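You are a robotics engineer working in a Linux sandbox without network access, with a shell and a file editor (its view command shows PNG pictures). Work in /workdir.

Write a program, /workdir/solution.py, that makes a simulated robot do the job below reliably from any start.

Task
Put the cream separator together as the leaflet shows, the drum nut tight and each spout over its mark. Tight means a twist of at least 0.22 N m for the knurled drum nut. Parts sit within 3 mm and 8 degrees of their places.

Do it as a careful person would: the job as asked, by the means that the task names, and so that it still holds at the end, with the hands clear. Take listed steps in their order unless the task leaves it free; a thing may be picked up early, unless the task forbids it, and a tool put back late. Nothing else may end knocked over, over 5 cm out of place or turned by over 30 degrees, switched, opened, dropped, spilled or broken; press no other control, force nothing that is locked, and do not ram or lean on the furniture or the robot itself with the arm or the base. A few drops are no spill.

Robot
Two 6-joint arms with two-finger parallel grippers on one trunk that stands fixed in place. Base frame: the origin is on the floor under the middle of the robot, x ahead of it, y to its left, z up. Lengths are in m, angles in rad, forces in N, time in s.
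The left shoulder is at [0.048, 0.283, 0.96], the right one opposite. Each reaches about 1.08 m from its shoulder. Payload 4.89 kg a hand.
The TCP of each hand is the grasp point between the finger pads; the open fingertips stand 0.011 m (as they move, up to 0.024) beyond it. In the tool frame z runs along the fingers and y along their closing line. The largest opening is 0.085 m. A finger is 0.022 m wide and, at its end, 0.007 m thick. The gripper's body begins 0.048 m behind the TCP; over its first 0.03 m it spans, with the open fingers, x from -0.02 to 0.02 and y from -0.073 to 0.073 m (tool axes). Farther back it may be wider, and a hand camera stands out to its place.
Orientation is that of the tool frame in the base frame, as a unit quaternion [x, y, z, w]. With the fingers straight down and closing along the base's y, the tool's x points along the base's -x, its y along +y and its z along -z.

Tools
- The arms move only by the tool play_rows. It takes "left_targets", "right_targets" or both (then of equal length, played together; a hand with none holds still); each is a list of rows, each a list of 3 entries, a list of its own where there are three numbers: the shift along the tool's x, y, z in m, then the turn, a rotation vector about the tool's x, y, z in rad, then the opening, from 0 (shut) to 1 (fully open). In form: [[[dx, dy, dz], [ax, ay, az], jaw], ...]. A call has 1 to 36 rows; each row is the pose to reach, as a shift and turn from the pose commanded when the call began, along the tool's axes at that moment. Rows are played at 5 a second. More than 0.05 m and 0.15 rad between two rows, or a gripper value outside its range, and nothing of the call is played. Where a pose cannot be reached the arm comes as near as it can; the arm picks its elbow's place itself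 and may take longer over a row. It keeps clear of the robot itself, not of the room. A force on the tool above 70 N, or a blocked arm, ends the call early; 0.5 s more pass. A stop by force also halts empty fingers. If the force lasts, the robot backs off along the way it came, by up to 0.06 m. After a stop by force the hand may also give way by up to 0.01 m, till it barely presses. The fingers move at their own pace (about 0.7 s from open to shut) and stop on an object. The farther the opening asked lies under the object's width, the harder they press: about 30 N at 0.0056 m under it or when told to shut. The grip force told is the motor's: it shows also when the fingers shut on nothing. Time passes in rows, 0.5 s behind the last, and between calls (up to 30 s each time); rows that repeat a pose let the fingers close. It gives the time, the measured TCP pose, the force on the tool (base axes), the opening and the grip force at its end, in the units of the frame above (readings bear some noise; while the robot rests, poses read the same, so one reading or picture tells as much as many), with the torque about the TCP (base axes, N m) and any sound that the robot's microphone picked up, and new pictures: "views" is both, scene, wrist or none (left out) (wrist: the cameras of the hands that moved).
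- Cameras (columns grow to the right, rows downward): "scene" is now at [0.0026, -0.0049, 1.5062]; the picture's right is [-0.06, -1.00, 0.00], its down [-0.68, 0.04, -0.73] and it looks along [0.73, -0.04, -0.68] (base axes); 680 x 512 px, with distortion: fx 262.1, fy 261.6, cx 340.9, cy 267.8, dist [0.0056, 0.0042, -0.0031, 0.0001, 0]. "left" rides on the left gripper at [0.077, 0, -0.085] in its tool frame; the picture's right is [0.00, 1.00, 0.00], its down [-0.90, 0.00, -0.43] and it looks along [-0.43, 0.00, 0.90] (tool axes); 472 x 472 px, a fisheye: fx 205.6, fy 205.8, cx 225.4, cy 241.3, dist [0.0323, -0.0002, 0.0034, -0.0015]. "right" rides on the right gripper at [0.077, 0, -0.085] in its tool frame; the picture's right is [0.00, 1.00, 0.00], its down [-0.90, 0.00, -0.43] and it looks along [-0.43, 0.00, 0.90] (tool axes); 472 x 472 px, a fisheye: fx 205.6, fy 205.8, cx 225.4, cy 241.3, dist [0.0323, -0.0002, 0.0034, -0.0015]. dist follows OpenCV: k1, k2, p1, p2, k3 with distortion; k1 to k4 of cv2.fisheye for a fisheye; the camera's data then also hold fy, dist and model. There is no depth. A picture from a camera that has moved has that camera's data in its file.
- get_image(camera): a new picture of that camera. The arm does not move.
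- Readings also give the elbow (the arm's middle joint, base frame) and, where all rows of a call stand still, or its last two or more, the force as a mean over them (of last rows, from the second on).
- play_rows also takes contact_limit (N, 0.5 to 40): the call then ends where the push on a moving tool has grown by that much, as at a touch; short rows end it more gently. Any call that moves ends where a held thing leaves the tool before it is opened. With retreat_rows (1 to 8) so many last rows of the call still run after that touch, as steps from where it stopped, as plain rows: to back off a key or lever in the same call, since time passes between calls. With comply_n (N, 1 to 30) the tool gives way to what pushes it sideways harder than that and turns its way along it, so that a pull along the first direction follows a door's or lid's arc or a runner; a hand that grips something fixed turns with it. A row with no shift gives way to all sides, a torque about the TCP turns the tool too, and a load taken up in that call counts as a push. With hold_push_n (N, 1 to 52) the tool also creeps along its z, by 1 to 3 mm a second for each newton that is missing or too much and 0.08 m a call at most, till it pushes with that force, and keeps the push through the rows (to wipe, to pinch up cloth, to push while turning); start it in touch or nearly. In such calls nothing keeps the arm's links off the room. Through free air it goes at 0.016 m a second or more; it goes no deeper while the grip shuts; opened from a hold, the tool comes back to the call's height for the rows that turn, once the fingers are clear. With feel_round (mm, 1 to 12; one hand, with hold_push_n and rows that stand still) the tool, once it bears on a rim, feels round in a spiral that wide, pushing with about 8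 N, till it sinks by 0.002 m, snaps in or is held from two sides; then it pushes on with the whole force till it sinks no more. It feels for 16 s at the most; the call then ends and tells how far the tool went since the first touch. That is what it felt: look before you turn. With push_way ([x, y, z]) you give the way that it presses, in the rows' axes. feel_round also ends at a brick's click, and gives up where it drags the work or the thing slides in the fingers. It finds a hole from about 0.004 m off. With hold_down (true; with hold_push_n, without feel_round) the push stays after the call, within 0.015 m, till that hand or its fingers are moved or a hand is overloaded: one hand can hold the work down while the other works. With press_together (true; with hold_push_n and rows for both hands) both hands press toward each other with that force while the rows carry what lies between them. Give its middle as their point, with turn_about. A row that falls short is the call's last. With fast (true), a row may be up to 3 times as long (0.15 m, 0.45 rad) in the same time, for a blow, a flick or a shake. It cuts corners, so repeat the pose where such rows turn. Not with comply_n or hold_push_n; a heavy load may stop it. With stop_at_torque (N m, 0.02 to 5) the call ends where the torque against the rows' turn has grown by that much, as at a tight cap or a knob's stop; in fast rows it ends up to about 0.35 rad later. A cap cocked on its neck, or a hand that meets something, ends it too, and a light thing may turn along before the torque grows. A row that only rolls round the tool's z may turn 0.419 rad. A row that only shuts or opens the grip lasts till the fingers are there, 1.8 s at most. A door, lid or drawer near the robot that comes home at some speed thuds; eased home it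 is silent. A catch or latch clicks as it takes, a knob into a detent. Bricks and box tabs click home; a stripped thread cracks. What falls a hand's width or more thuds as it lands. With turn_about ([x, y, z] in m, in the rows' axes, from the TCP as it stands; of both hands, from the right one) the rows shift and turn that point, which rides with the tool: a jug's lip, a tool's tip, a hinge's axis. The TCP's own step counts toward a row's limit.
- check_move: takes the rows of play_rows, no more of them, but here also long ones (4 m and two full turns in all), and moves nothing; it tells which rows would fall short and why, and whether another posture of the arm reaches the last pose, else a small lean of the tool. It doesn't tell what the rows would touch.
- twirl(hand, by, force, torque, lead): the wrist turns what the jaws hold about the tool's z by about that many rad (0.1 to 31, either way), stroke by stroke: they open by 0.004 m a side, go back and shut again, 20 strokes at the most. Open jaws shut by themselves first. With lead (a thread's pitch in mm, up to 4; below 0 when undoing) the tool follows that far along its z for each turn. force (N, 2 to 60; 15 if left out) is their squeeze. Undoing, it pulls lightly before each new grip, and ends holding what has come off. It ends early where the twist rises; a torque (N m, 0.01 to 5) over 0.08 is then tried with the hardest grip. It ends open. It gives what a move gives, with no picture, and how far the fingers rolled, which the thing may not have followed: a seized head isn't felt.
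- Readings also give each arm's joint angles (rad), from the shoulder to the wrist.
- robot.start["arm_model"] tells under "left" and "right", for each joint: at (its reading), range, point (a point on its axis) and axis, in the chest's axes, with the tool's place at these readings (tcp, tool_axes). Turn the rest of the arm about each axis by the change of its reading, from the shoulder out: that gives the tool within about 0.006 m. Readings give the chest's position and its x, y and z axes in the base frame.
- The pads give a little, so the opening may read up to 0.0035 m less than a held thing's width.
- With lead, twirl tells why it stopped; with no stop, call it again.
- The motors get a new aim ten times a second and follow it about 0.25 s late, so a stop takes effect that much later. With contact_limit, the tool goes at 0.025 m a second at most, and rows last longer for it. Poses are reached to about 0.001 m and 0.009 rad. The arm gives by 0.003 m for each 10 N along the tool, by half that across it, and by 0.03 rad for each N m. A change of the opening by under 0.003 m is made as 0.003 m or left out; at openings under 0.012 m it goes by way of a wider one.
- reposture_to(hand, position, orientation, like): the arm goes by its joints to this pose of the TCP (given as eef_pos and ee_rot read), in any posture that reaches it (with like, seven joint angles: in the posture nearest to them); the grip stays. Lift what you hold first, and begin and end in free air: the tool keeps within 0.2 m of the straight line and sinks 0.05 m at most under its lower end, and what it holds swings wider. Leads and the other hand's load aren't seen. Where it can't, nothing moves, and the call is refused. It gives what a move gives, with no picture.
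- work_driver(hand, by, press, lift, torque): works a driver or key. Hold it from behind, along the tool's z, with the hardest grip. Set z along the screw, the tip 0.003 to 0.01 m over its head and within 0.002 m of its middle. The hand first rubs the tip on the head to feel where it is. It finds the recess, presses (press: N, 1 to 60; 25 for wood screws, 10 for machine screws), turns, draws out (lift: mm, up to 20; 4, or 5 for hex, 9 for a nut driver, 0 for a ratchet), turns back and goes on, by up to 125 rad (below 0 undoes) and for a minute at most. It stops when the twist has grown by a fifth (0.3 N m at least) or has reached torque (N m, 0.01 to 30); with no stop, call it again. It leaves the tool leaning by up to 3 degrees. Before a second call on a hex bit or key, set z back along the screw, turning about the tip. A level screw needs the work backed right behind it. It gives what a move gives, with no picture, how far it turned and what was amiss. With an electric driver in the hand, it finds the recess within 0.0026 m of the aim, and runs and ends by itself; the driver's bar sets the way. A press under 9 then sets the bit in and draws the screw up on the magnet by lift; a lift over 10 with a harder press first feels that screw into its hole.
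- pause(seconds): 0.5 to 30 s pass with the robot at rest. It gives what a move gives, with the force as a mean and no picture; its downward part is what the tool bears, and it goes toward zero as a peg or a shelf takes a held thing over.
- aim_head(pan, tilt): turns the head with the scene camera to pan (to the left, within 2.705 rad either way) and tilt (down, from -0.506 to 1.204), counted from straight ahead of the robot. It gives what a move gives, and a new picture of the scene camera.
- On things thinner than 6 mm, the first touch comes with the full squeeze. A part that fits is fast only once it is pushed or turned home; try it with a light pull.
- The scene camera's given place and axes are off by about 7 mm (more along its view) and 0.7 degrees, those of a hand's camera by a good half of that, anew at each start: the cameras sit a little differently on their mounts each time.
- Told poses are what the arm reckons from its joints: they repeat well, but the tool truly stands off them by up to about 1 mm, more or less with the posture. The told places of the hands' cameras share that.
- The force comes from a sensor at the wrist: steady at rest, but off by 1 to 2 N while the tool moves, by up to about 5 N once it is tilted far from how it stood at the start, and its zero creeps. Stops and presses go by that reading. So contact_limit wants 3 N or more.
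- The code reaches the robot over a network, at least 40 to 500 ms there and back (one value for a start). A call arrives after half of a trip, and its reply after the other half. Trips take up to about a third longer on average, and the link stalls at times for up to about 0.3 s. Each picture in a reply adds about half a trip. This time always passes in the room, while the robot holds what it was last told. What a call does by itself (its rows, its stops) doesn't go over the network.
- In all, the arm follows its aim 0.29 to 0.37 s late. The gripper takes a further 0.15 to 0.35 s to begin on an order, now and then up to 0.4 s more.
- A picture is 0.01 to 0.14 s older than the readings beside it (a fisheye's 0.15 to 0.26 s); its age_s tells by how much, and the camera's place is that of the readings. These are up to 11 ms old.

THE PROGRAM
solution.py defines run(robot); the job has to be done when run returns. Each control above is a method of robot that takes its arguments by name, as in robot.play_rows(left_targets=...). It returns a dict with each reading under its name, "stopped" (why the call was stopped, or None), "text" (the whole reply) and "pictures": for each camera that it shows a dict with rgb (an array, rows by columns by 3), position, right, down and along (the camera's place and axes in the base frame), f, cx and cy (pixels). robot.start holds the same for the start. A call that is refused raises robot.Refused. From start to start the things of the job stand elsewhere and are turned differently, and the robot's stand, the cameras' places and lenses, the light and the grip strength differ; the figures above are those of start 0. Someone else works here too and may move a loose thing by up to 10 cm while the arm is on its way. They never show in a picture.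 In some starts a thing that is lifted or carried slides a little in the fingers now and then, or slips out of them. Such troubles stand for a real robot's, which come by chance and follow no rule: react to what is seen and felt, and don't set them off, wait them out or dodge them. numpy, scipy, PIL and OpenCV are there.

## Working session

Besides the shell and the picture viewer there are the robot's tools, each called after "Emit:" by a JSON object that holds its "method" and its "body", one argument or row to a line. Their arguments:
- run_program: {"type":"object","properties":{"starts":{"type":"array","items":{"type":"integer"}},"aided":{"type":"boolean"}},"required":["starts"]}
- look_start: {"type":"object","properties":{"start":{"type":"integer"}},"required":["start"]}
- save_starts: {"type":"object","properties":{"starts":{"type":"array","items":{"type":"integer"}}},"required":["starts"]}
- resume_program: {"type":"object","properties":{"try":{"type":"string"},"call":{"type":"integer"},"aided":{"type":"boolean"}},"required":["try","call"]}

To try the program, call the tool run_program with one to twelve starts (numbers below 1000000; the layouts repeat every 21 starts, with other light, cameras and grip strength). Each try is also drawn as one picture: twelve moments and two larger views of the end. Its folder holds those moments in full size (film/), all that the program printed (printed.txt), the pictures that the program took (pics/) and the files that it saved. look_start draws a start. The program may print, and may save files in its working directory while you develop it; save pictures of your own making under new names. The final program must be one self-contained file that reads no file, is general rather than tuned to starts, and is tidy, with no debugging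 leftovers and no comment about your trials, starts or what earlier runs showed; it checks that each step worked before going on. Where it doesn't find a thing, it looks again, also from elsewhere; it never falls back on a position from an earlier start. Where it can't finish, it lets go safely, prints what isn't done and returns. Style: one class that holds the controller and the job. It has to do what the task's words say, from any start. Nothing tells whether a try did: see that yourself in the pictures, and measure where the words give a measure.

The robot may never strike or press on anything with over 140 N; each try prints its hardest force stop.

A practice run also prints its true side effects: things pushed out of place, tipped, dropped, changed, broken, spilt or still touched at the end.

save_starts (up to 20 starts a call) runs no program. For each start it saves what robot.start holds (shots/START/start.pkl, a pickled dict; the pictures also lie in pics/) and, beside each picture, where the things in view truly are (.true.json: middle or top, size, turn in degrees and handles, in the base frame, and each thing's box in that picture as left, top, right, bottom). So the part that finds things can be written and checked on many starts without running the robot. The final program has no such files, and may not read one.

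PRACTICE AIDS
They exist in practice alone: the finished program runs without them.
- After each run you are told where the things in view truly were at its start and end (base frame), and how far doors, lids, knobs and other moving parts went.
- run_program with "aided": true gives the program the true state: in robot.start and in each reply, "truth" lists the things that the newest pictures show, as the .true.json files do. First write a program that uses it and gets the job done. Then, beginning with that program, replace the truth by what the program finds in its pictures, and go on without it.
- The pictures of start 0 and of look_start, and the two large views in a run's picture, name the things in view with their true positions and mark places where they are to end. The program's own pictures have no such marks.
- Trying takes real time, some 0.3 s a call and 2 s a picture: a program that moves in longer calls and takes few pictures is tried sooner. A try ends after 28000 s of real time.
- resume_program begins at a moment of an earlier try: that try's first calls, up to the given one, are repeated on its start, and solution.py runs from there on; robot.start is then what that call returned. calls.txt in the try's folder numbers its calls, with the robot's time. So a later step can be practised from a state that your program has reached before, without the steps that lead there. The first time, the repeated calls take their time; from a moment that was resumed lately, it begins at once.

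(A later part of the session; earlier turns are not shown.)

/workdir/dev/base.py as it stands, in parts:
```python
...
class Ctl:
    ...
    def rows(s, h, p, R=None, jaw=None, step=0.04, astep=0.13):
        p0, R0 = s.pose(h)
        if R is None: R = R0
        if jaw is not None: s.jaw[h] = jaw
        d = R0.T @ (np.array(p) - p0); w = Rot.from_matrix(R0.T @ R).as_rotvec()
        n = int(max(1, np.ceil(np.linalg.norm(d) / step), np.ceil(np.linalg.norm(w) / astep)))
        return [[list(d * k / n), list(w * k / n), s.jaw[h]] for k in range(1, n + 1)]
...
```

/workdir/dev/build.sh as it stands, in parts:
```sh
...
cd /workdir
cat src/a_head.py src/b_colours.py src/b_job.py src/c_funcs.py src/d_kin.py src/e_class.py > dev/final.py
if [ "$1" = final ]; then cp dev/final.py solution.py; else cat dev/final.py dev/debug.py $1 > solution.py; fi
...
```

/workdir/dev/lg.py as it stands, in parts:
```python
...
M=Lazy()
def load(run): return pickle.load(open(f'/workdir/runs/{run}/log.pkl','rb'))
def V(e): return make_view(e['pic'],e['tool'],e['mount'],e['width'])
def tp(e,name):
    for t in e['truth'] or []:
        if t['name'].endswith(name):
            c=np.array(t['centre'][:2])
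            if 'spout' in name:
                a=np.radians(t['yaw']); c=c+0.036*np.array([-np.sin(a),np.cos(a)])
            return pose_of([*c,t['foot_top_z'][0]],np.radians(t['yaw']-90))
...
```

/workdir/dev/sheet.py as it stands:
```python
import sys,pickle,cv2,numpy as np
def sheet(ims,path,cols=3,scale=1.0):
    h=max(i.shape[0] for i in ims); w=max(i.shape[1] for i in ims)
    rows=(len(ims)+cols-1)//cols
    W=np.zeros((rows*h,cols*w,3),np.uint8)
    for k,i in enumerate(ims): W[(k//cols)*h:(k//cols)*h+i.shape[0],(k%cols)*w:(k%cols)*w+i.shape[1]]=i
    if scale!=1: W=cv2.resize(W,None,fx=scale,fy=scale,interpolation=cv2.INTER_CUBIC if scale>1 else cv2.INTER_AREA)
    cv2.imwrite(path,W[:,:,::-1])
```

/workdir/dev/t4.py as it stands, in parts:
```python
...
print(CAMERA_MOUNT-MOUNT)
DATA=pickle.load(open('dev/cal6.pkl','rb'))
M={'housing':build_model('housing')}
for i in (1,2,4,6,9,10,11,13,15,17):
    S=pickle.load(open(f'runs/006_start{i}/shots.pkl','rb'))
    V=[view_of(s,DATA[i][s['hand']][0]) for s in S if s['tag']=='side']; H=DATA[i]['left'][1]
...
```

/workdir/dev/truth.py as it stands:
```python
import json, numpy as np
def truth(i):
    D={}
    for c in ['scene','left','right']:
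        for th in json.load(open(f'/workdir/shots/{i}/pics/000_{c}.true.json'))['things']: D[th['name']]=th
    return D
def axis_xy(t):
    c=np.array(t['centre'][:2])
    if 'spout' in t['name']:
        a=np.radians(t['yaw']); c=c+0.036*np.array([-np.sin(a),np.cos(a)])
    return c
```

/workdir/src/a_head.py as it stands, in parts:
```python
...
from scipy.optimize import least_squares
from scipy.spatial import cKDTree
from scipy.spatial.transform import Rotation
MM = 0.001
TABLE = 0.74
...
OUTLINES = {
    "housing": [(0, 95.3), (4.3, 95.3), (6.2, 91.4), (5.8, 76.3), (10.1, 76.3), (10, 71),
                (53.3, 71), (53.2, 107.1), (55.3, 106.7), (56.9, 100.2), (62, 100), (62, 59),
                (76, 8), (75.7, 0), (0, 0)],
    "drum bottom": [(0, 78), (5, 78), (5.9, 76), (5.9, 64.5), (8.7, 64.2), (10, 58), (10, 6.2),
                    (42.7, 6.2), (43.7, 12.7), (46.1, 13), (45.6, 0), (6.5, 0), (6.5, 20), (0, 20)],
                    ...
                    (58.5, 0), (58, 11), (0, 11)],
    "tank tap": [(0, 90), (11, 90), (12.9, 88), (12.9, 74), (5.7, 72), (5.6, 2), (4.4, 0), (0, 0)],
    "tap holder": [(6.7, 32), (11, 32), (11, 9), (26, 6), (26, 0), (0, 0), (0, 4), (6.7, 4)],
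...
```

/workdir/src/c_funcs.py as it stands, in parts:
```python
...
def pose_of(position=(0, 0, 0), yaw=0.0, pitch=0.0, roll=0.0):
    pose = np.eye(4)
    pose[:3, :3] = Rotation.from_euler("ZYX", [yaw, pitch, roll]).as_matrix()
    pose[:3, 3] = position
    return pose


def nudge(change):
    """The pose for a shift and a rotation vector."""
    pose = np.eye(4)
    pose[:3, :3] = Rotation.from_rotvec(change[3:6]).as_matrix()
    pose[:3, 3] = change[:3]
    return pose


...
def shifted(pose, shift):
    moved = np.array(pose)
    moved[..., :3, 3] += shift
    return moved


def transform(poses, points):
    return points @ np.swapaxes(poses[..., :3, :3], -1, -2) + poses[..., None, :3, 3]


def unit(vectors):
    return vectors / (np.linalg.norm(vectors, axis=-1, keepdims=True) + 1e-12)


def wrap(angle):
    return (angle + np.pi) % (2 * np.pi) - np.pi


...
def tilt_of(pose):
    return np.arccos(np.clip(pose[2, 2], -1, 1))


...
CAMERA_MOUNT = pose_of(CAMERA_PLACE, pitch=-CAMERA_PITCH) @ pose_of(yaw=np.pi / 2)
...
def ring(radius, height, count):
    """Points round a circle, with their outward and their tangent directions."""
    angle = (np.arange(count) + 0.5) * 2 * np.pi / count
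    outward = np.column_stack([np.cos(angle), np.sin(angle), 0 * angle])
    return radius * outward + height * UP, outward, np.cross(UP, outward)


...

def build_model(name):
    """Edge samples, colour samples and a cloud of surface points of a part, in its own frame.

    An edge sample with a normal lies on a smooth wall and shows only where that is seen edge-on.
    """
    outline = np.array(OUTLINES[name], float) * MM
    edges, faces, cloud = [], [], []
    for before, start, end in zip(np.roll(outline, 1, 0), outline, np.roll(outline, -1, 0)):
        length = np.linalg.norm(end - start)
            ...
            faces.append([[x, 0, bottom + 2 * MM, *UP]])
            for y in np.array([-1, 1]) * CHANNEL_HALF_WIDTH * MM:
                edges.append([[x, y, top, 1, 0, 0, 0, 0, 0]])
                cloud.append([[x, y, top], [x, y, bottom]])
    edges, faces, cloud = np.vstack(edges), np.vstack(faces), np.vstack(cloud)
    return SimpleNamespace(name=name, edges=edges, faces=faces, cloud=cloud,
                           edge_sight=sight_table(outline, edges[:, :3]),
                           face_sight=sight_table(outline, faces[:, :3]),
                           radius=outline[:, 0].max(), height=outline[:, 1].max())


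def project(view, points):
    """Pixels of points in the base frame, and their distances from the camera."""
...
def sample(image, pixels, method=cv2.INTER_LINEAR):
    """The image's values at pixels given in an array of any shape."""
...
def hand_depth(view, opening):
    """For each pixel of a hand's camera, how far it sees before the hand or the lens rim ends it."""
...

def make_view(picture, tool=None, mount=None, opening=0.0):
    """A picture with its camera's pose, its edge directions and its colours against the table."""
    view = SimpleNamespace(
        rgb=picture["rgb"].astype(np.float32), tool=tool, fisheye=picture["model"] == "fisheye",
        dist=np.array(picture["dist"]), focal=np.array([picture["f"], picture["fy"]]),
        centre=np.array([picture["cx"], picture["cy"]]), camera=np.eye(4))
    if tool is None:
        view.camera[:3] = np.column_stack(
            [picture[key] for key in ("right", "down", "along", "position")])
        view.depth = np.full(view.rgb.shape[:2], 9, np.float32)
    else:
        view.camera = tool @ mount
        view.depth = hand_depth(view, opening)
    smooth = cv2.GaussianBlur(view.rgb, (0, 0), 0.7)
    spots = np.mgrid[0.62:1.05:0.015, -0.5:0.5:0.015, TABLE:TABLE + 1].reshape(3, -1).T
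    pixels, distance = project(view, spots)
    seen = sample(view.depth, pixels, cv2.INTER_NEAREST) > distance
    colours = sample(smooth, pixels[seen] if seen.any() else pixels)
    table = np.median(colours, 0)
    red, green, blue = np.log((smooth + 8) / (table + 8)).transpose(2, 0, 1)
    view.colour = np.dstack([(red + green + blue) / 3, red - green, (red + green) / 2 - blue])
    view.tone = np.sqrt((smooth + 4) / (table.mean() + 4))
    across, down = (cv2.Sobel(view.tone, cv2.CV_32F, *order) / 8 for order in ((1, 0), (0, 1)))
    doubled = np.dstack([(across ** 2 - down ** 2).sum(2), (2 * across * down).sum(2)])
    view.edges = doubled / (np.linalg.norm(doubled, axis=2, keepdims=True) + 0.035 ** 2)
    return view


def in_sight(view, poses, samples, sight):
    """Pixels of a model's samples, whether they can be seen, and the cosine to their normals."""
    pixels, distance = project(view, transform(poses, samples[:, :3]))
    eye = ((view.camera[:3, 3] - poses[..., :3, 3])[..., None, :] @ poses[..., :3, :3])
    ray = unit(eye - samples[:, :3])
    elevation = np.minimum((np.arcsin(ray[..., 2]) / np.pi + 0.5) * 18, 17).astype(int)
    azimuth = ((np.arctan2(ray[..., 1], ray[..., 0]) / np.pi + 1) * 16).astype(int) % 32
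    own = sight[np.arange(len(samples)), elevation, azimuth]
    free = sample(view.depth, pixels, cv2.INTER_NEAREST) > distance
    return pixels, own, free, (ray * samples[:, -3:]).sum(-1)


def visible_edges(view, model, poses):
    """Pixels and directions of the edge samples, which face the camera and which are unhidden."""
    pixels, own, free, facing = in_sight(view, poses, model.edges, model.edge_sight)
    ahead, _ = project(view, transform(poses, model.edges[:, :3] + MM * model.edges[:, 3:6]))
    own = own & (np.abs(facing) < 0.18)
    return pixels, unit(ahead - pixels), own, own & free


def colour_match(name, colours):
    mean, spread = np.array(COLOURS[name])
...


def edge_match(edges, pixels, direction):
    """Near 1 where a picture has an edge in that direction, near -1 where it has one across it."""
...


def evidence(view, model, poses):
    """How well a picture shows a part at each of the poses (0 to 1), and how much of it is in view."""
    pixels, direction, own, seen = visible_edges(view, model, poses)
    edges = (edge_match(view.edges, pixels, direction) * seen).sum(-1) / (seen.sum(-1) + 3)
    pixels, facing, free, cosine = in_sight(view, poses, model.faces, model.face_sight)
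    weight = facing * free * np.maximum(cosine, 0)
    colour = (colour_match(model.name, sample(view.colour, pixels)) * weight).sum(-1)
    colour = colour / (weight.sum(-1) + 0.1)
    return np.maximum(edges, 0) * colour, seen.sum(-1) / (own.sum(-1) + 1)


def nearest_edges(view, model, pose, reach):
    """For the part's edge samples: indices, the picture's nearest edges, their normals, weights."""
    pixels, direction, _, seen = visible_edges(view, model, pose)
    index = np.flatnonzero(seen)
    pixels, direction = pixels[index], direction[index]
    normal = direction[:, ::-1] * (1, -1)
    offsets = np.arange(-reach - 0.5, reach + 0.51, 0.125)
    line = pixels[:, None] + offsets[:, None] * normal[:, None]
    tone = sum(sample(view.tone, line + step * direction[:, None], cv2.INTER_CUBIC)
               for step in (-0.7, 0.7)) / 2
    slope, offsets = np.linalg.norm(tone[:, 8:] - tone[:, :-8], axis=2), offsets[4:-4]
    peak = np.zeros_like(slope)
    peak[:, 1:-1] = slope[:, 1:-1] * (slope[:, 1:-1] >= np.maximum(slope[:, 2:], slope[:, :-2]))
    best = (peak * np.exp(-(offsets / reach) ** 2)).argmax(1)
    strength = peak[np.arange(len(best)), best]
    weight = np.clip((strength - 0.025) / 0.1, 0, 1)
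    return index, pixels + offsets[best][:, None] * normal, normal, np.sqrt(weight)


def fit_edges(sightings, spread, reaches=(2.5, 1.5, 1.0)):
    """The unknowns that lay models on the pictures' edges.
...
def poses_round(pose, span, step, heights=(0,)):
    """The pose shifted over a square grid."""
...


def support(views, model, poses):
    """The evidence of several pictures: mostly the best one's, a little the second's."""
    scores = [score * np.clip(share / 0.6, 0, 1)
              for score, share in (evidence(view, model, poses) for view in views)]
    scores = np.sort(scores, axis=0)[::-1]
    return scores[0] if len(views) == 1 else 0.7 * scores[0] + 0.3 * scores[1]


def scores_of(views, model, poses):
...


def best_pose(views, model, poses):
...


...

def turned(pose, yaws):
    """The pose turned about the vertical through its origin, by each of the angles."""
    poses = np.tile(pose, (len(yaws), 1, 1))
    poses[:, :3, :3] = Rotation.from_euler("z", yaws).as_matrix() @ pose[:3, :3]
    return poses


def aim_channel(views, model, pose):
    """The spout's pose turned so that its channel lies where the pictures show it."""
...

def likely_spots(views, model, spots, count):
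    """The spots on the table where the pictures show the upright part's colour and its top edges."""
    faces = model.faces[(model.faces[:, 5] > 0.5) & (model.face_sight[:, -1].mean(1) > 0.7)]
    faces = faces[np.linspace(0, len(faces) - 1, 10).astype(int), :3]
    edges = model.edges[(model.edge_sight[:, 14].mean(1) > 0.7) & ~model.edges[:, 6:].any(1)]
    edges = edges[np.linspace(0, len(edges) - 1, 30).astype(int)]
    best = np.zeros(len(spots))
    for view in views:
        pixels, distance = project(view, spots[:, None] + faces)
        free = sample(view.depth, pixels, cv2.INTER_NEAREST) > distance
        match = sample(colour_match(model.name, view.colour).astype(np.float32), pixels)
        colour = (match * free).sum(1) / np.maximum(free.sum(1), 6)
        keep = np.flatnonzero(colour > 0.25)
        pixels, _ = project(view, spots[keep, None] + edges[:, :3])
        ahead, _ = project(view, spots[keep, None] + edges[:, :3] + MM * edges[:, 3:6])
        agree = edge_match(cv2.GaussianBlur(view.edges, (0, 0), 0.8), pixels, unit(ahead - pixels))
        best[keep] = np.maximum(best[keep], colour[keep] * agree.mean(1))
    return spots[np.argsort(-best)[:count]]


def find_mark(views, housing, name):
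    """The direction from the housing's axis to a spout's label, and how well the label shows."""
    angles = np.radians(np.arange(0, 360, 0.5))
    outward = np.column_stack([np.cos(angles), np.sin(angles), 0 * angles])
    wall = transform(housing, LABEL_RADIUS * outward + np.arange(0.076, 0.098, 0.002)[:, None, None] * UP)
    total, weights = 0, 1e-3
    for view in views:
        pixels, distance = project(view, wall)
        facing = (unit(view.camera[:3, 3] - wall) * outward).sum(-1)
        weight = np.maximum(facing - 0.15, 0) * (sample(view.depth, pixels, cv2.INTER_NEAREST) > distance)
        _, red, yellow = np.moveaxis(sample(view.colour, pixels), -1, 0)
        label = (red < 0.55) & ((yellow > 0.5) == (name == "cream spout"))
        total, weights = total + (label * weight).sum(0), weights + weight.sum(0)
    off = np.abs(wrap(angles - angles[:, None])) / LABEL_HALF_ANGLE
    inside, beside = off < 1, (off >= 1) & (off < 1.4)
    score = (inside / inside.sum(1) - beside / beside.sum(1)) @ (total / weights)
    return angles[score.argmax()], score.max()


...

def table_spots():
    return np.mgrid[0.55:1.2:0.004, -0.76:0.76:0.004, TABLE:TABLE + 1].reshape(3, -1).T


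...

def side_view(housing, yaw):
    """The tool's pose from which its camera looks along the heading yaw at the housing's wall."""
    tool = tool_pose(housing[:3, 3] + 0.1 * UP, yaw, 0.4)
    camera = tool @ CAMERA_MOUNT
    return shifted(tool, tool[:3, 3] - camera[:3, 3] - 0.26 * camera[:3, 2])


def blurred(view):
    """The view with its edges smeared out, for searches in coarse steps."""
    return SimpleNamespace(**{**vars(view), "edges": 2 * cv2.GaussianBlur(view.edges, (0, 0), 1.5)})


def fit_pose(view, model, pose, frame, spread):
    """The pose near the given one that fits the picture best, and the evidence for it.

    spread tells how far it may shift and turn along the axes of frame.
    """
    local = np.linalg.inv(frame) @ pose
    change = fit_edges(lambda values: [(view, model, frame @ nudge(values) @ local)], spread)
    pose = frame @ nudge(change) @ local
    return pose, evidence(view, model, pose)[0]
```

View /workdir/runs/009_start1/film.png

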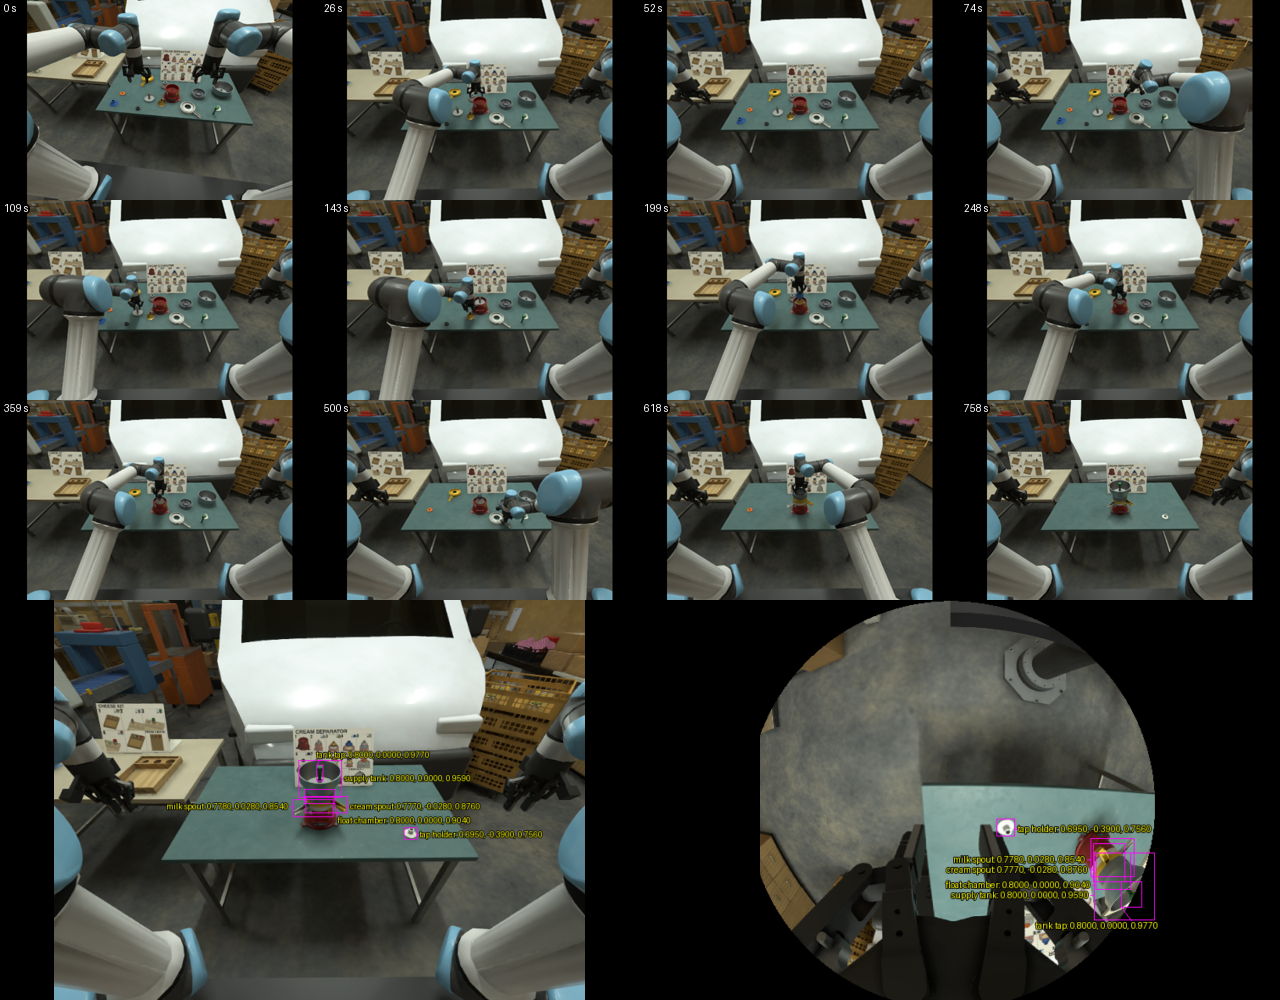

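```bash
cd /workdir && cat > dev/t6.py <<'EOF'
exec(open('dev/lg.py').read())
L=load('008_start2'); last=None
for e in L:
    p=tp(e,'drum bottom')
    if p is not None and (last is None or np.abs(p-last).max()>0.002): print(e['n'],e['why'],e.get('part'),p[:3,3]*1000,e['tool'][:3,3]); last=p
    if e['n']<75: print('   ',e['n'],e['hand'],e['tool'][:3,3],p is not None)
L=load('009_start1')
for e in L[::3]:
    v=V(e)
    spots = np.mgrid[0.62:1.05:0.015, -0.5:0.5:0.015, TABLE:TABLE + 1].reshape(3, -1).T
    px,d=project(v,spots); seen=sample(v.depth,px,cv2.INTER_NEAREST)>d
    print(e['n'],e['hand'],e['why'],np.median(sample(v.rgb,px[seen]),0).round(),np.median(v.rgb[400:420,200:260].reshape(-1,3),0))
EOF
OMP_NUM_THREADS=1 python dev/t6.py
```

```text
6 look_from<calibrate None [655.   0. 740.] [0.78 0.04 0.9 ]
    6 left [0.78 0.04 0.9 ] True
    9 left [0.78 0.04 0.9 ] True
    12 left [0.78 0.04 0.9 ] True
    15 left [0.74 0.07 0.96] True
    18 left [0.83 0.15 1.03] True
    21 left [0.83 0.45 1.03] True
    25 right [ 0.78 -0.03  0.9 ] True
    28 right [ 0.78 -0.03  0.9 ] True
    31 right [ 0.78 -0.03  0.9 ] True
    34 right [ 0.75 -0.08  0.96] True
    37 right [ 0.83 -0.15  1.03] True
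    40 right [ 0.83 -0.45  1.03] True
    44 left [0.82 0.02 0.89] True
    47 left [ 0.8  -0.    0.88] True
    50 left [0.8  0.   0.88] True
    53 left [ 0.76 -0.    0.88] True
    56 left [ 0.75 -0.03  0.87] True
    59 left [0.75 0.02 0.87] True
    62 left [ 0.72 -0.    0.86] True
    65 left [0.77 0.19 0.77] True
    68 left [0.76 0.21 0.79] True
    71 left [0.76 0.17 0.78] True
    74 left [0.76 0.19 0.79] True
208 close drum bottom [642.  83. 740.] [ 0.66 -0.03  0.79]
6 left look_from<calibrate [153. 184. 175.] [43. 41. 35.]
15 left look_from<calibrate [135. 167. 157.] [19. 21. 18.]
25 right look_from<calibrate [120. 151. 150.] [26. 28. 25.]
34 right look_from<calibrate [112. 145. 143.] [18. 21. 19.]
44 left look_from<pick [134. 159. 150.] [22. 23. 19.]
53 left measure_load<measure_load [129. 161. 152.] [14.  14.  10.5]
59 left measure_load<measure_load [129. 163. 154.] [23. 23. 19.]
67 left look_from<pick [142. 180. 171.] [18. 19. 15.]
75 left measure_load<measure_load [132. 166. 157.] [22. 21. 16.]
85 left put<put [127. 161. 153.] [21. 20. 16.]
96 left measure_load<measure_load [132. 167. 159.] [21. 21. 17.]
104 left measure_load<measure_load [128. 161. 152.] [16. 16. 13.]
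114 left pick<assemble [134. 160. 147.] [18. 18. 15.]
120 left measure_load<measure_load [131. 163. 153.] [15. 16. 13.]
129 left look_from<pick [130. 165. 157.] [21. 20. 17.]
137 left measure_load<measure_load [133. 167. 157.] [15. 16. 12.]
145 left measure_load<measure_load [122. 146. 137.] [20. 20. 17.]
151 left measure_load<measure_load [133. 161. 152.] [36. 38. 33.]
157 left measure_load<measure_load [135. 170. 161.] [22. 22. 18.]
170 right pick<assemble [128. 167. 166.] [29.  31.  29.5]
177 right measure_load<measure_load [124. 161. 157.] [34. 36. 33.]
186 left look_from<pick [126. 161. 149.] [31. 32. 28.]
197 left measure_load<measure_load [142. 168. 142.] [40. 37. 28.]
206 left put<put [140. 174. 160.] [40. 40. 33.]
218 right measure_load<measure_load [ 98. 119. 118.] [21. 23. 21.]
225 right measure_load<measure_load [114. 154. 151.] [20. 21. 17.]
236 left pick<assemble [124. 157. 149.] [18. 20. 17.]
244 left measure_load<measure_load [145. 183. 173.] [15. 16. 12.]
253 right look_from<pick [121. 162. 161.] [18. 21. 19.]
261 right measure_load<measure_load [75. 82. 80.] [11. 11.  8.]
270 right put<put [121. 162. 160.] [16. 16. 13.]
279 right measure_load<measure_load [114. 144. 140.] [16. 17. 15.]
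287 right measure_load<measure_load [110. 147. 144.] [12. 13. 11.]
```

```bash
cd /workdir && python - <<'EOF'
s=open('src/c_funcs.py').read()

# table colour with a remembered reference
a=s.index('def make_view'); b=s.index('def in_sight')
s=s[:a]+'''def tint(rgb, table):
    """Colours against the table's, as log ratios: lightness, red-green, yellow-blue."""
    red, green, blue = np.moveaxis(np.log((rgb + 8) / (table + 8)), -1, 0)
    return np.stack([(red + green + blue) / 3, red - green, (red + green) / 2 - blue], -1)


def make_view(picture, tool=None, mount=None, opening=0.0, table=None):
    """A picture with its camera's pose, its edge directions and its colours against the table.

    table is the table's colour in an earlier picture of the same camera.
    """
    view = SimpleNamespace(
        rgb=picture["rgb"].astype(np.float32), tool=tool, fisheye=picture["model"] == "fisheye",
        dist=np.array(picture["dist"]), focal=np.array([picture["f"], picture["fy"]]),
        centre=np.array([picture["cx"], picture["cy"]]), camera=np.eye(4))
    if tool is None:
        view.camera[:3] = np.column_stack(
            [picture[key] for key in ("right", "down", "along", "position")])
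        view.depth = np.full(view.rgb.shape[:2], 9, np.float32)
    else:
        view.camera = tool @ mount
        view.depth = hand_depth(view, opening)
    smooth = cv2.GaussianBlur(view.rgb, (0, 0), 0.7)
    spots = np.mgrid[0.62:1.05:0.015, -0.5:0.5:0.015, TABLE:TABLE + 1].reshape(3, -1).T
    pixels, distance = project(view, spots)
    colours = sample(smooth, pixels)[sample(view.depth, pixels, cv2.INTER_NEAREST) > distance]
    if table is not None:
        alike = (np.abs(tint(colours, table)) < (0.4, 0.07, 0.07)).all(1)
        colours = np.vstack([colours[alike], np.tile(table, (60, 1))])
    view.table = np.median(colours, 0)
    view.colour = tint(smooth, view.table)
    view.tone = np.sqrt((smooth + 4) / (view.table.mean() + 4))
    across, down = (cv2.Sobel(view.tone, cv2.CV_32F, *order) / 8 for order in ((1, 0), (0, 1)))
    doubled = np.dstack([(across ** 2 - down ** 2).sum(2), (2 * across * down).sum(2)])
    view.edges = doubled / (np.linalg.norm(doubled, axis=2, keepdims=True) + 0.035 ** 2)
    return view


'''+s[b:]

# resting poses
s=s.replace('''def build_model(name):''','''def resting_poses(outline):
    """The poses in which a part can rest on the table with its middle over the origin; upright first."""
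    section = np.zeros((480, 400), np.uint8)
    cv2.fillPoly(section, [np.round(outline * 4000).astype(np.int32)], 1)
    middle = np.array([0, np.average(np.arange(480), weights=section @ np.arange(400)) / 4000])
    corners = np.vstack([outline, outline * (-1, 1)])
    hull, poses = ConvexHull(corners), {}
    for (across, upward, offset), ends in zip(hull.equations, corners[hull.simplices]):
        sides = (ends - middle) @ (upward, -across)
        if across > -1e-6 and sides.min() < -MM and sides.max() > MM:
            pitch = np.arctan2(abs(across), -upward)
            poses[pitch] = pose_of((-middle[1] * np.sin(pitch), 0, TABLE - offset), pitch=pitch)
    return [poses[pitch] for pitch in sorted(poses)]


def build_model(name):''')
s=s.replace('''                           radius=outline[:, 0].max(), height=outline[:, 1].max())''',
'''                           radius=outline[:, 0].max(), height=outline[:, 1].max(),
                           rests=resting_poses(outline))''')

# evidence split
a=s.index('def evidence'); b=s.index('def nearest_edges')
s=s[:a]+'''def edge_evidence(view, model, poses):
    """How well a picture shows a part's edges at each pose (up to 1), and their share in view."""
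    pixels, direction, own, seen = visible_edges(view, model, poses)
    edges = (edge_match(view.edges, pixels, direction) * seen).sum(-1) / (seen.sum(-1) + 3)
    return edges, seen.sum(-1) / (own.sum(-1) + 1)


def evidence(view, model, poses):
    """How well a picture shows a part's edges and colour at each of the poses (0 to 1)."""
    edges, share = edge_evidence(view, model, poses)
    pixels, facing, free, cosine = in_sight(view, poses, model.faces, model.face_sight)
    weight = facing * free * np.maximum(cosine, 0)
    colour = (colour_match(model.name, sample(view.colour, pixels)) * weight).sum(-1)
    return np.maximum(edges, 0) * colour / (weight.sum(-1) + 0.1) * np.minimum(share / 0.6, 1)


'''+s[b:]
s=s.replace('''    scores = [score * np.clip(share / 0.6, 0, 1)
              for score, share in (evidence(view, model, poses) for view in views)]
    scores = np.sort(scores, axis=0)[::-1]
''','''    scores = np.sort([evidence(view, model, poses) for view in views], axis=0)[::-1]
''')
s=s.replace('''def turned(pose, yaws):
    """The pose turned about the vertical through its origin, by each of the angles."""
    poses = np.tile(pose, (len(yaws), 1, 1))
    poses[:, :3, :3] = Rotation.from_euler("z", yaws).as_matrix() @ pose[:3, :3]
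    return poses
''','''def turned(pose, yaws, pivot=None):
    """The pose turned by each of the angles about the vertical through pivot, or its own origin."""
    centre = pose_of(pose[:3, 3] if pivot is None else pivot)
    return np.array([centre @ pose_of(yaw=yaw) @ np.linalg.inv(centre) @ pose for yaw in yaws])
''')
a=s.index('def likely_spots'); b=s.index('def find_mark')
s=s[:a]+'''def likely_poses(views, model, rest, spots, count):
    """The resting pose at those spots where the pictures show the part's colour and top edges."""
    above = SimpleNamespace(**{**vars(views[0]), "camera": pose_of((0.01, 0, 3), roll=np.pi)})
    _, seen, _, facing = in_sight(above, rest, model.faces, model.face_sight)
    faces = transform(rest, some(model.faces[seen & (facing > 0.4), :3], 10))
    edges = some(model.edges[visible_edges(above, model, rest)[2]], 30)
    edges, ahead = transform(rest, edges[:, :3]), transform(rest, edges[:, :3] + MM * edges[:, 3:6])
    best = np.zeros(len(spots))
    for view in views:
        pixels, distance = project(view, spots[:, None] + faces)
        free = sample(view.depth, pixels, cv2.INTER_NEAREST) > distance
        colour = (sample(view.match, pixels) * free).sum(1) / np.maximum(free.sum(1), 6)
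        keep = np.flatnonzero(colour > 0.25)
        pixels, _ = project(view, spots[keep, None] + edges)
        direction = unit(project(view, spots[keep, None] + ahead)[0] - pixels)
        agree = edge_match(view.edges, pixels, direction).mean(1)
        best[keep] = np.maximum(best[keep], colour[keep] * agree)
    spots = spots[np.argsort(-best)[:count]]
    return shifted(np.tile(rest, (len(spots), 1, 1)), spots)


'''+s[b:]
a=s.index('def table_spots'); b=s.index('def side_view')
s=s[:a]+'''def table_spots(step=0.004):
    """Shifts from the base frame's origin to over the part of the table that the arms can reach."""
    return np.mgrid[0.55:1.2:step, -0.76:0.76:step, 0:1].reshape(3, -1).T


def refine(views, model, pose):
    """The exact pose of a part that rests near the given pose."""
    views = [view for view in views if edge_evidence(view, model, pose)[1] > 0.2]
    pivot = (pose @ (0, 0, model.height / 2, 1))[:3]
    has_heading = "spout" in model.name or abs(pose[2, 2]) < 0.99

    def moved(change):
        return shifted(turned(pose, change[2:], pivot)[0], (*change[:2], 0))

    if not views:
        return pose
    return moved(fit_edges(lambda change: [(view, model, moved(change)) for view in views],
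                           (0.004, 0.004, 0.1 if has_heading else 1e-6)))


def search(views, model, spots, rests):
    """The best pose for a part that rests in one of these ways at any of the spots, and its evidence."""
    rough, near = [blurred(view) for view in views], np.zeros(len(spots), bool)
    for view in rough:
        view.match = colour_match(model.name, view.colour).astype(np.float32)
        probes = ring(0.7 * model.radius, TABLE + model.height / 3, 5)[0]
        near |= sample(view.match, project(view, spots[:, None] + probes)[0]).max(1) > 0.3
    found = [(None, 0)]
    for rest in rests if near.any() else ():
        yaws = np.radians(np.arange(0, 360, 360 if abs(rest[2, 2]) > 0.99 else 10))
        poses = np.concatenate([likely_poses(rough, model, pose, spots[near], 400 // len(yaws))
                                for pose in turned(rest, yaws, (0, 0, 0))])
        for pose in poses[np.argsort(-scores_of(rough, model, poses))[:2]]:
            pose, _ = best_pose(views, model, poses_round(pose, 0.003, MM))
            if "spout" in model.name:
                pose = aim_channel(views, model, pose)
            pose = refine(views, model, pose)
            found.append((pose, support(views, model, pose) * (1 if rest[2, 2] > 0.99 else 0.9)))
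    return max(found, key=lambda entry: entry[1])


'''+s[b:]
a=s.index('def blurred')
s=s[:a]+'''def blurred(view):
    """The view with its edges smeared out, for searches in coarse steps."""
    return SimpleNamespace(**{**vars(view), "edges": 1.5 * cv2.GaussianBlur(view.edges, (0, 0), 1.2)})


def fit_pose(view, model, pose, frame, spread):
    """The pose near the given one that fits the picture best, and the evidence of its edges.

    spread tells how far it may shift and turn along the axes of frame.
    """
    local = np.linalg.inv(frame) @ pose
    change = fit_edges(lambda values: [(view, model, frame @ nudge(values) @ local)], spread)
    pose = frame @ nudge(change) @ local
    return pose, edge_evidence(view, model, pose)[0]
'''
s=s.replace('''def wrap(angle):''','''def some(rows, count):
    """That many rows, evenly picked."""
    return rows[np.linspace(0, len(rows) - 1, count).astype(int)]


def wrap(angle):''')
open('src/c_funcs.py','w').write(s)
s=open('src/a_head.py').read()
s=s.replace("from scipy.spatial import cKDTree","from scipy.spatial import ConvexHull, cKDTree")
open('src/a_head.py','w').write(s)
EOF
cat > dev/t2.py <<'EOF'
exec(open('dev/lg.py').read())
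from truth import truth, axis_xy
def view_of(s,corr):
    T=np.eye(4); u,_,v=np.linalg.svd(np.column_stack([s['right'],s['down'],s['along']])); T[:3,:3]=u@v@CAMERA_MOUNT[:3,:3].T; T[:3,3]=s['tcp']
    return make_view(s,T,CAMERA_MOUNT@nudge(corr),0.085)
for n in OUTLINES: print(n,[round(np.degrees(tilt_of(r))) for r in M[n].rests])
DATA=pickle.load(open('dev/cal6.pkl','rb')); G=table_spots()
for i in map(int,sys.argv[1:]):
    S=pickle.load(open(f'runs/006_start{i}/shots.pkl','rb')); D={n.replace('knurled ',''):t for n,t in truth(i).items()}
    Vs=[view_of(s,DATA[i][s['hand']][0]) for s in S if s['tag']=='survey']; H=DATA[i]['left'][1]
    t=time.time(); line=''
    for n in OUTLINES:
        if n not in D: continue
        m=M[n]; sp=G[np.hypot(*(G-H[:3,3])[:,:2].T)>0.06+m.radius]
        p,sc=search(Vs,m,sp,m.rests[:1])
        line+=' %s %.2f e%.1f'%(n.split()[-1][:4],sc,np.linalg.norm(p[:2,3]-axis_xy(D[n]))*1000)
        if i==6 or n=='tank tap':
            t1=time.time(); p,sc=search(Vs,m,sp,m.rests[1:]); line+='(%.2f t%.0f %s %.0fs)'%(sc,np.degrees(tilt_of(p)),((p@[0,0,m.height/2,1])[:2]*1000).round(),time.time()-t1)
    print(i,line,round(time.time()-t),flush=True)
EOF
OMP_NUM_THREADS=1 python dev/t2.py 1 2 4 6 9 10 11 13 15 17
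```

```text
housing [0, 99, 180]
drum bottom [0, 122, 180]
disc stack [0, 120, 180]
parting cone [0, 120, 180]
drum hood [0, 117, 180]
drum nut [0, 89, 180]
milk spout [0, 90, 180]
cream spout [0, 90, 180]
float chamber [0, 90, 180]
milk float [0, 88, 142]
supply tank [0, 65, 180]
tank tap [0, 84, 180]
tap holder [0, 120, 180]Traceback (most recent call last):
  File "/workdir/dev/t2.py", line 18, in <module>
    t1=time.time(); p,sc=search(Vs,m,sp,m.rests[1:]); line+='(%.2f t%.0f %s %.0fs)'%(sc,np.degrees(tilt_of(p)),((p@[0,0,m.height/2,1])[:2]*1000).round(),time.time()-t1)
                         ~~~~~~^^^^^^^^^^^^^^^^^^^^^
  File "<string>", line 583, in search
  File "<string>", line 503, in likely_poses
  File "<string>", line 144, in some
IndexError: index 0 is out of bounds for axis 0 with size 0
```

```bash
cd /workdir && python - <<'EOF'
s=open('src/c_funcs.py').read()
s=s.replace("some(model.faces[seen & (facing > 0.4), :3], 10)","some(model.faces[seen * facing >= 0.4 * (seen * facing).max(), :3], 10)")
open('src/c_funcs.py','w').write(s)
EOF
OMP_NUM_THREADS=1 python dev/t2.py 1 2 4 6 9 10 11 13 15 17 | tail -10
```

```text
1  bott 0.53 e0.2 stac 0.50 e0.6 cone 0.51 e0.4 hood 0.47 e0.4 nut 0.55 e0.6 spou 0.54 e0.6 spou 0.57 e0.4 cham 0.57 e0.7 floa 0.50 e0.1 tank 0.61 e0.7 tap 0.53 e1.2(0.18 t180 [ 636. -336.] 1s) 9
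2  bott 0.55 e1.5 stac 0.56 e0.6 cone 0.73 e0.9 hood 0.42 e0.6 nut 0.54 e1.4 spou 0.58 e2.3 spou 0.60 e0.8 cham 0.56 e0.9 floa 0.51 e1.2 tank 0.61 e1.5 tap 0.54 e1.1(0.13 t180 [ 749. -529.] 1s) hold 0.53 e1.7 9
4  bott 0.51 e0.1 stac 0.54 e0.6 cone 0.70 e1.7 hood 0.53 e0.6 nut 0.49 e0.6 spou 0.56 e1.0 spou 0.59 e1.2 cham 0.53 e0.6 floa 0.58 e1.0 tank 0.52 e0.7 tap 0.44 e1.2(0.15 t84 [1007. -430.] 1s) hold 0.55 e1.6 9
6  bott 0.58 e0.7(0.30 t180 [ 843. -516.] 15s) stac 0.53 e0.7(0.27 t120 [658. -23.] 3s) cone 0.69 e1.7(0.22 t120 [674. 405.] 1s) hood 0.50 e0.7(0.29 t180 [ 852. -290.] 19s) nut 0.55 e1.5(0.50 t180 [1058.  152.] 15s) spou 0.60 e0.2(0.43 t180 [ 695. -185.] 9s) spou 0.57 e1.1(0.37 t180 [929. 233.] 3s) cham 0.56 e0.4(0.43 t180 [ 860. -283.] 10s) floa 0.44 e0.7(0.39 t142 [978.  88.] 2s) tank 0.58 e0.3(0.20 t180 [ 899. -539.] 19s) tap 0.16 e4.0(0.32 t84 [ 611. -357.] 1s) hold 0.55 e0.4(0.40 t180 [ 668. -407.] 9s) 112
9  bott 0.53 e0.2 stac 0.55 e0.2 cone 0.64 e1.1 hood 0.43 e0.2 nut 0.54 e0.9 spou 0.59 e0.8 spou 0.55 e1.3 cham 0.58 e0.8 floa 0.51 e0.2 tank 0.61 e1.1 tap 0.45 e1.3(0.17 t84 [ 776. -432.] 1s) 8
10  bott 0.57 e1.1 stac 0.48 e0.3 cone 0.71 e0.1 hood 0.42 e0.7 nut 0.53 e0.2 spou 0.57 e0.7 spou 0.62 e0.9 cham 0.52 e0.7 floa 0.54 e0.4 tank 0.53 e0.7 tap 0.42 e0.4(0.10 t180 [ 784. -404.] 1s) hold 0.49 e0.9 9
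11  bott 0.45 e0.7 stac 0.55 e0.7 cone 0.66 e0.5 hood 0.43 e0.2 nut 0.48 e0.8 spou 0.55 e0.1 spou 0.61 e0.2 cham 0.51 e0.6 floa 0.47 e1.2 tank 0.41 e0.4 tap 0.45 e1.4(0.14 t180 [ 741. -492.] 1s) hold 0.44 e1.4 9
13  bott 0.61 e0.5 stac 0.51 e1.0 cone 0.69 e0.6 hood 0.47 e0.4 nut 0.49 e0.5 spou 0.59 e0.3 spou 0.54 e1.0 cham 0.56 e1.2 floa 0.57 e0.7 tank 0.55 e1.0 tap 0.54 e0.6(0.28 t84 [ 786. -401.] 1s) hold 0.57 e0.8 9
15  bott 0.60 e0.6 stac 0.61 e0.8 cone 0.68 e0.8 hood 0.49 e0.3 nut 0.52 e0.5 spou 0.58 e0.3 spou 0.56 e1.0 cham 0.59 e0.9 floa 0.44 e0.5 tank 0.63 e0.4 tap 0.62 e0.8(0.13 t180 [776. -15.] 1s) hold 0.51 e0.6 9
17  bott 0.59 e0.5 stac 0.52 e0.3 cone 0.68 e0.2 hood 0.46 e0.2 nut 0.52 e0.8 spou 0.63 e0.2 spou 0.55 e1.0 cham 0.54 e1.1 floa 0.49 e0.8 tank 0.56 e1.3 tap 0.46 e0.5(0.12 t180 [ 796. -415.] 1s) hold 0.51 e0.6 9
```

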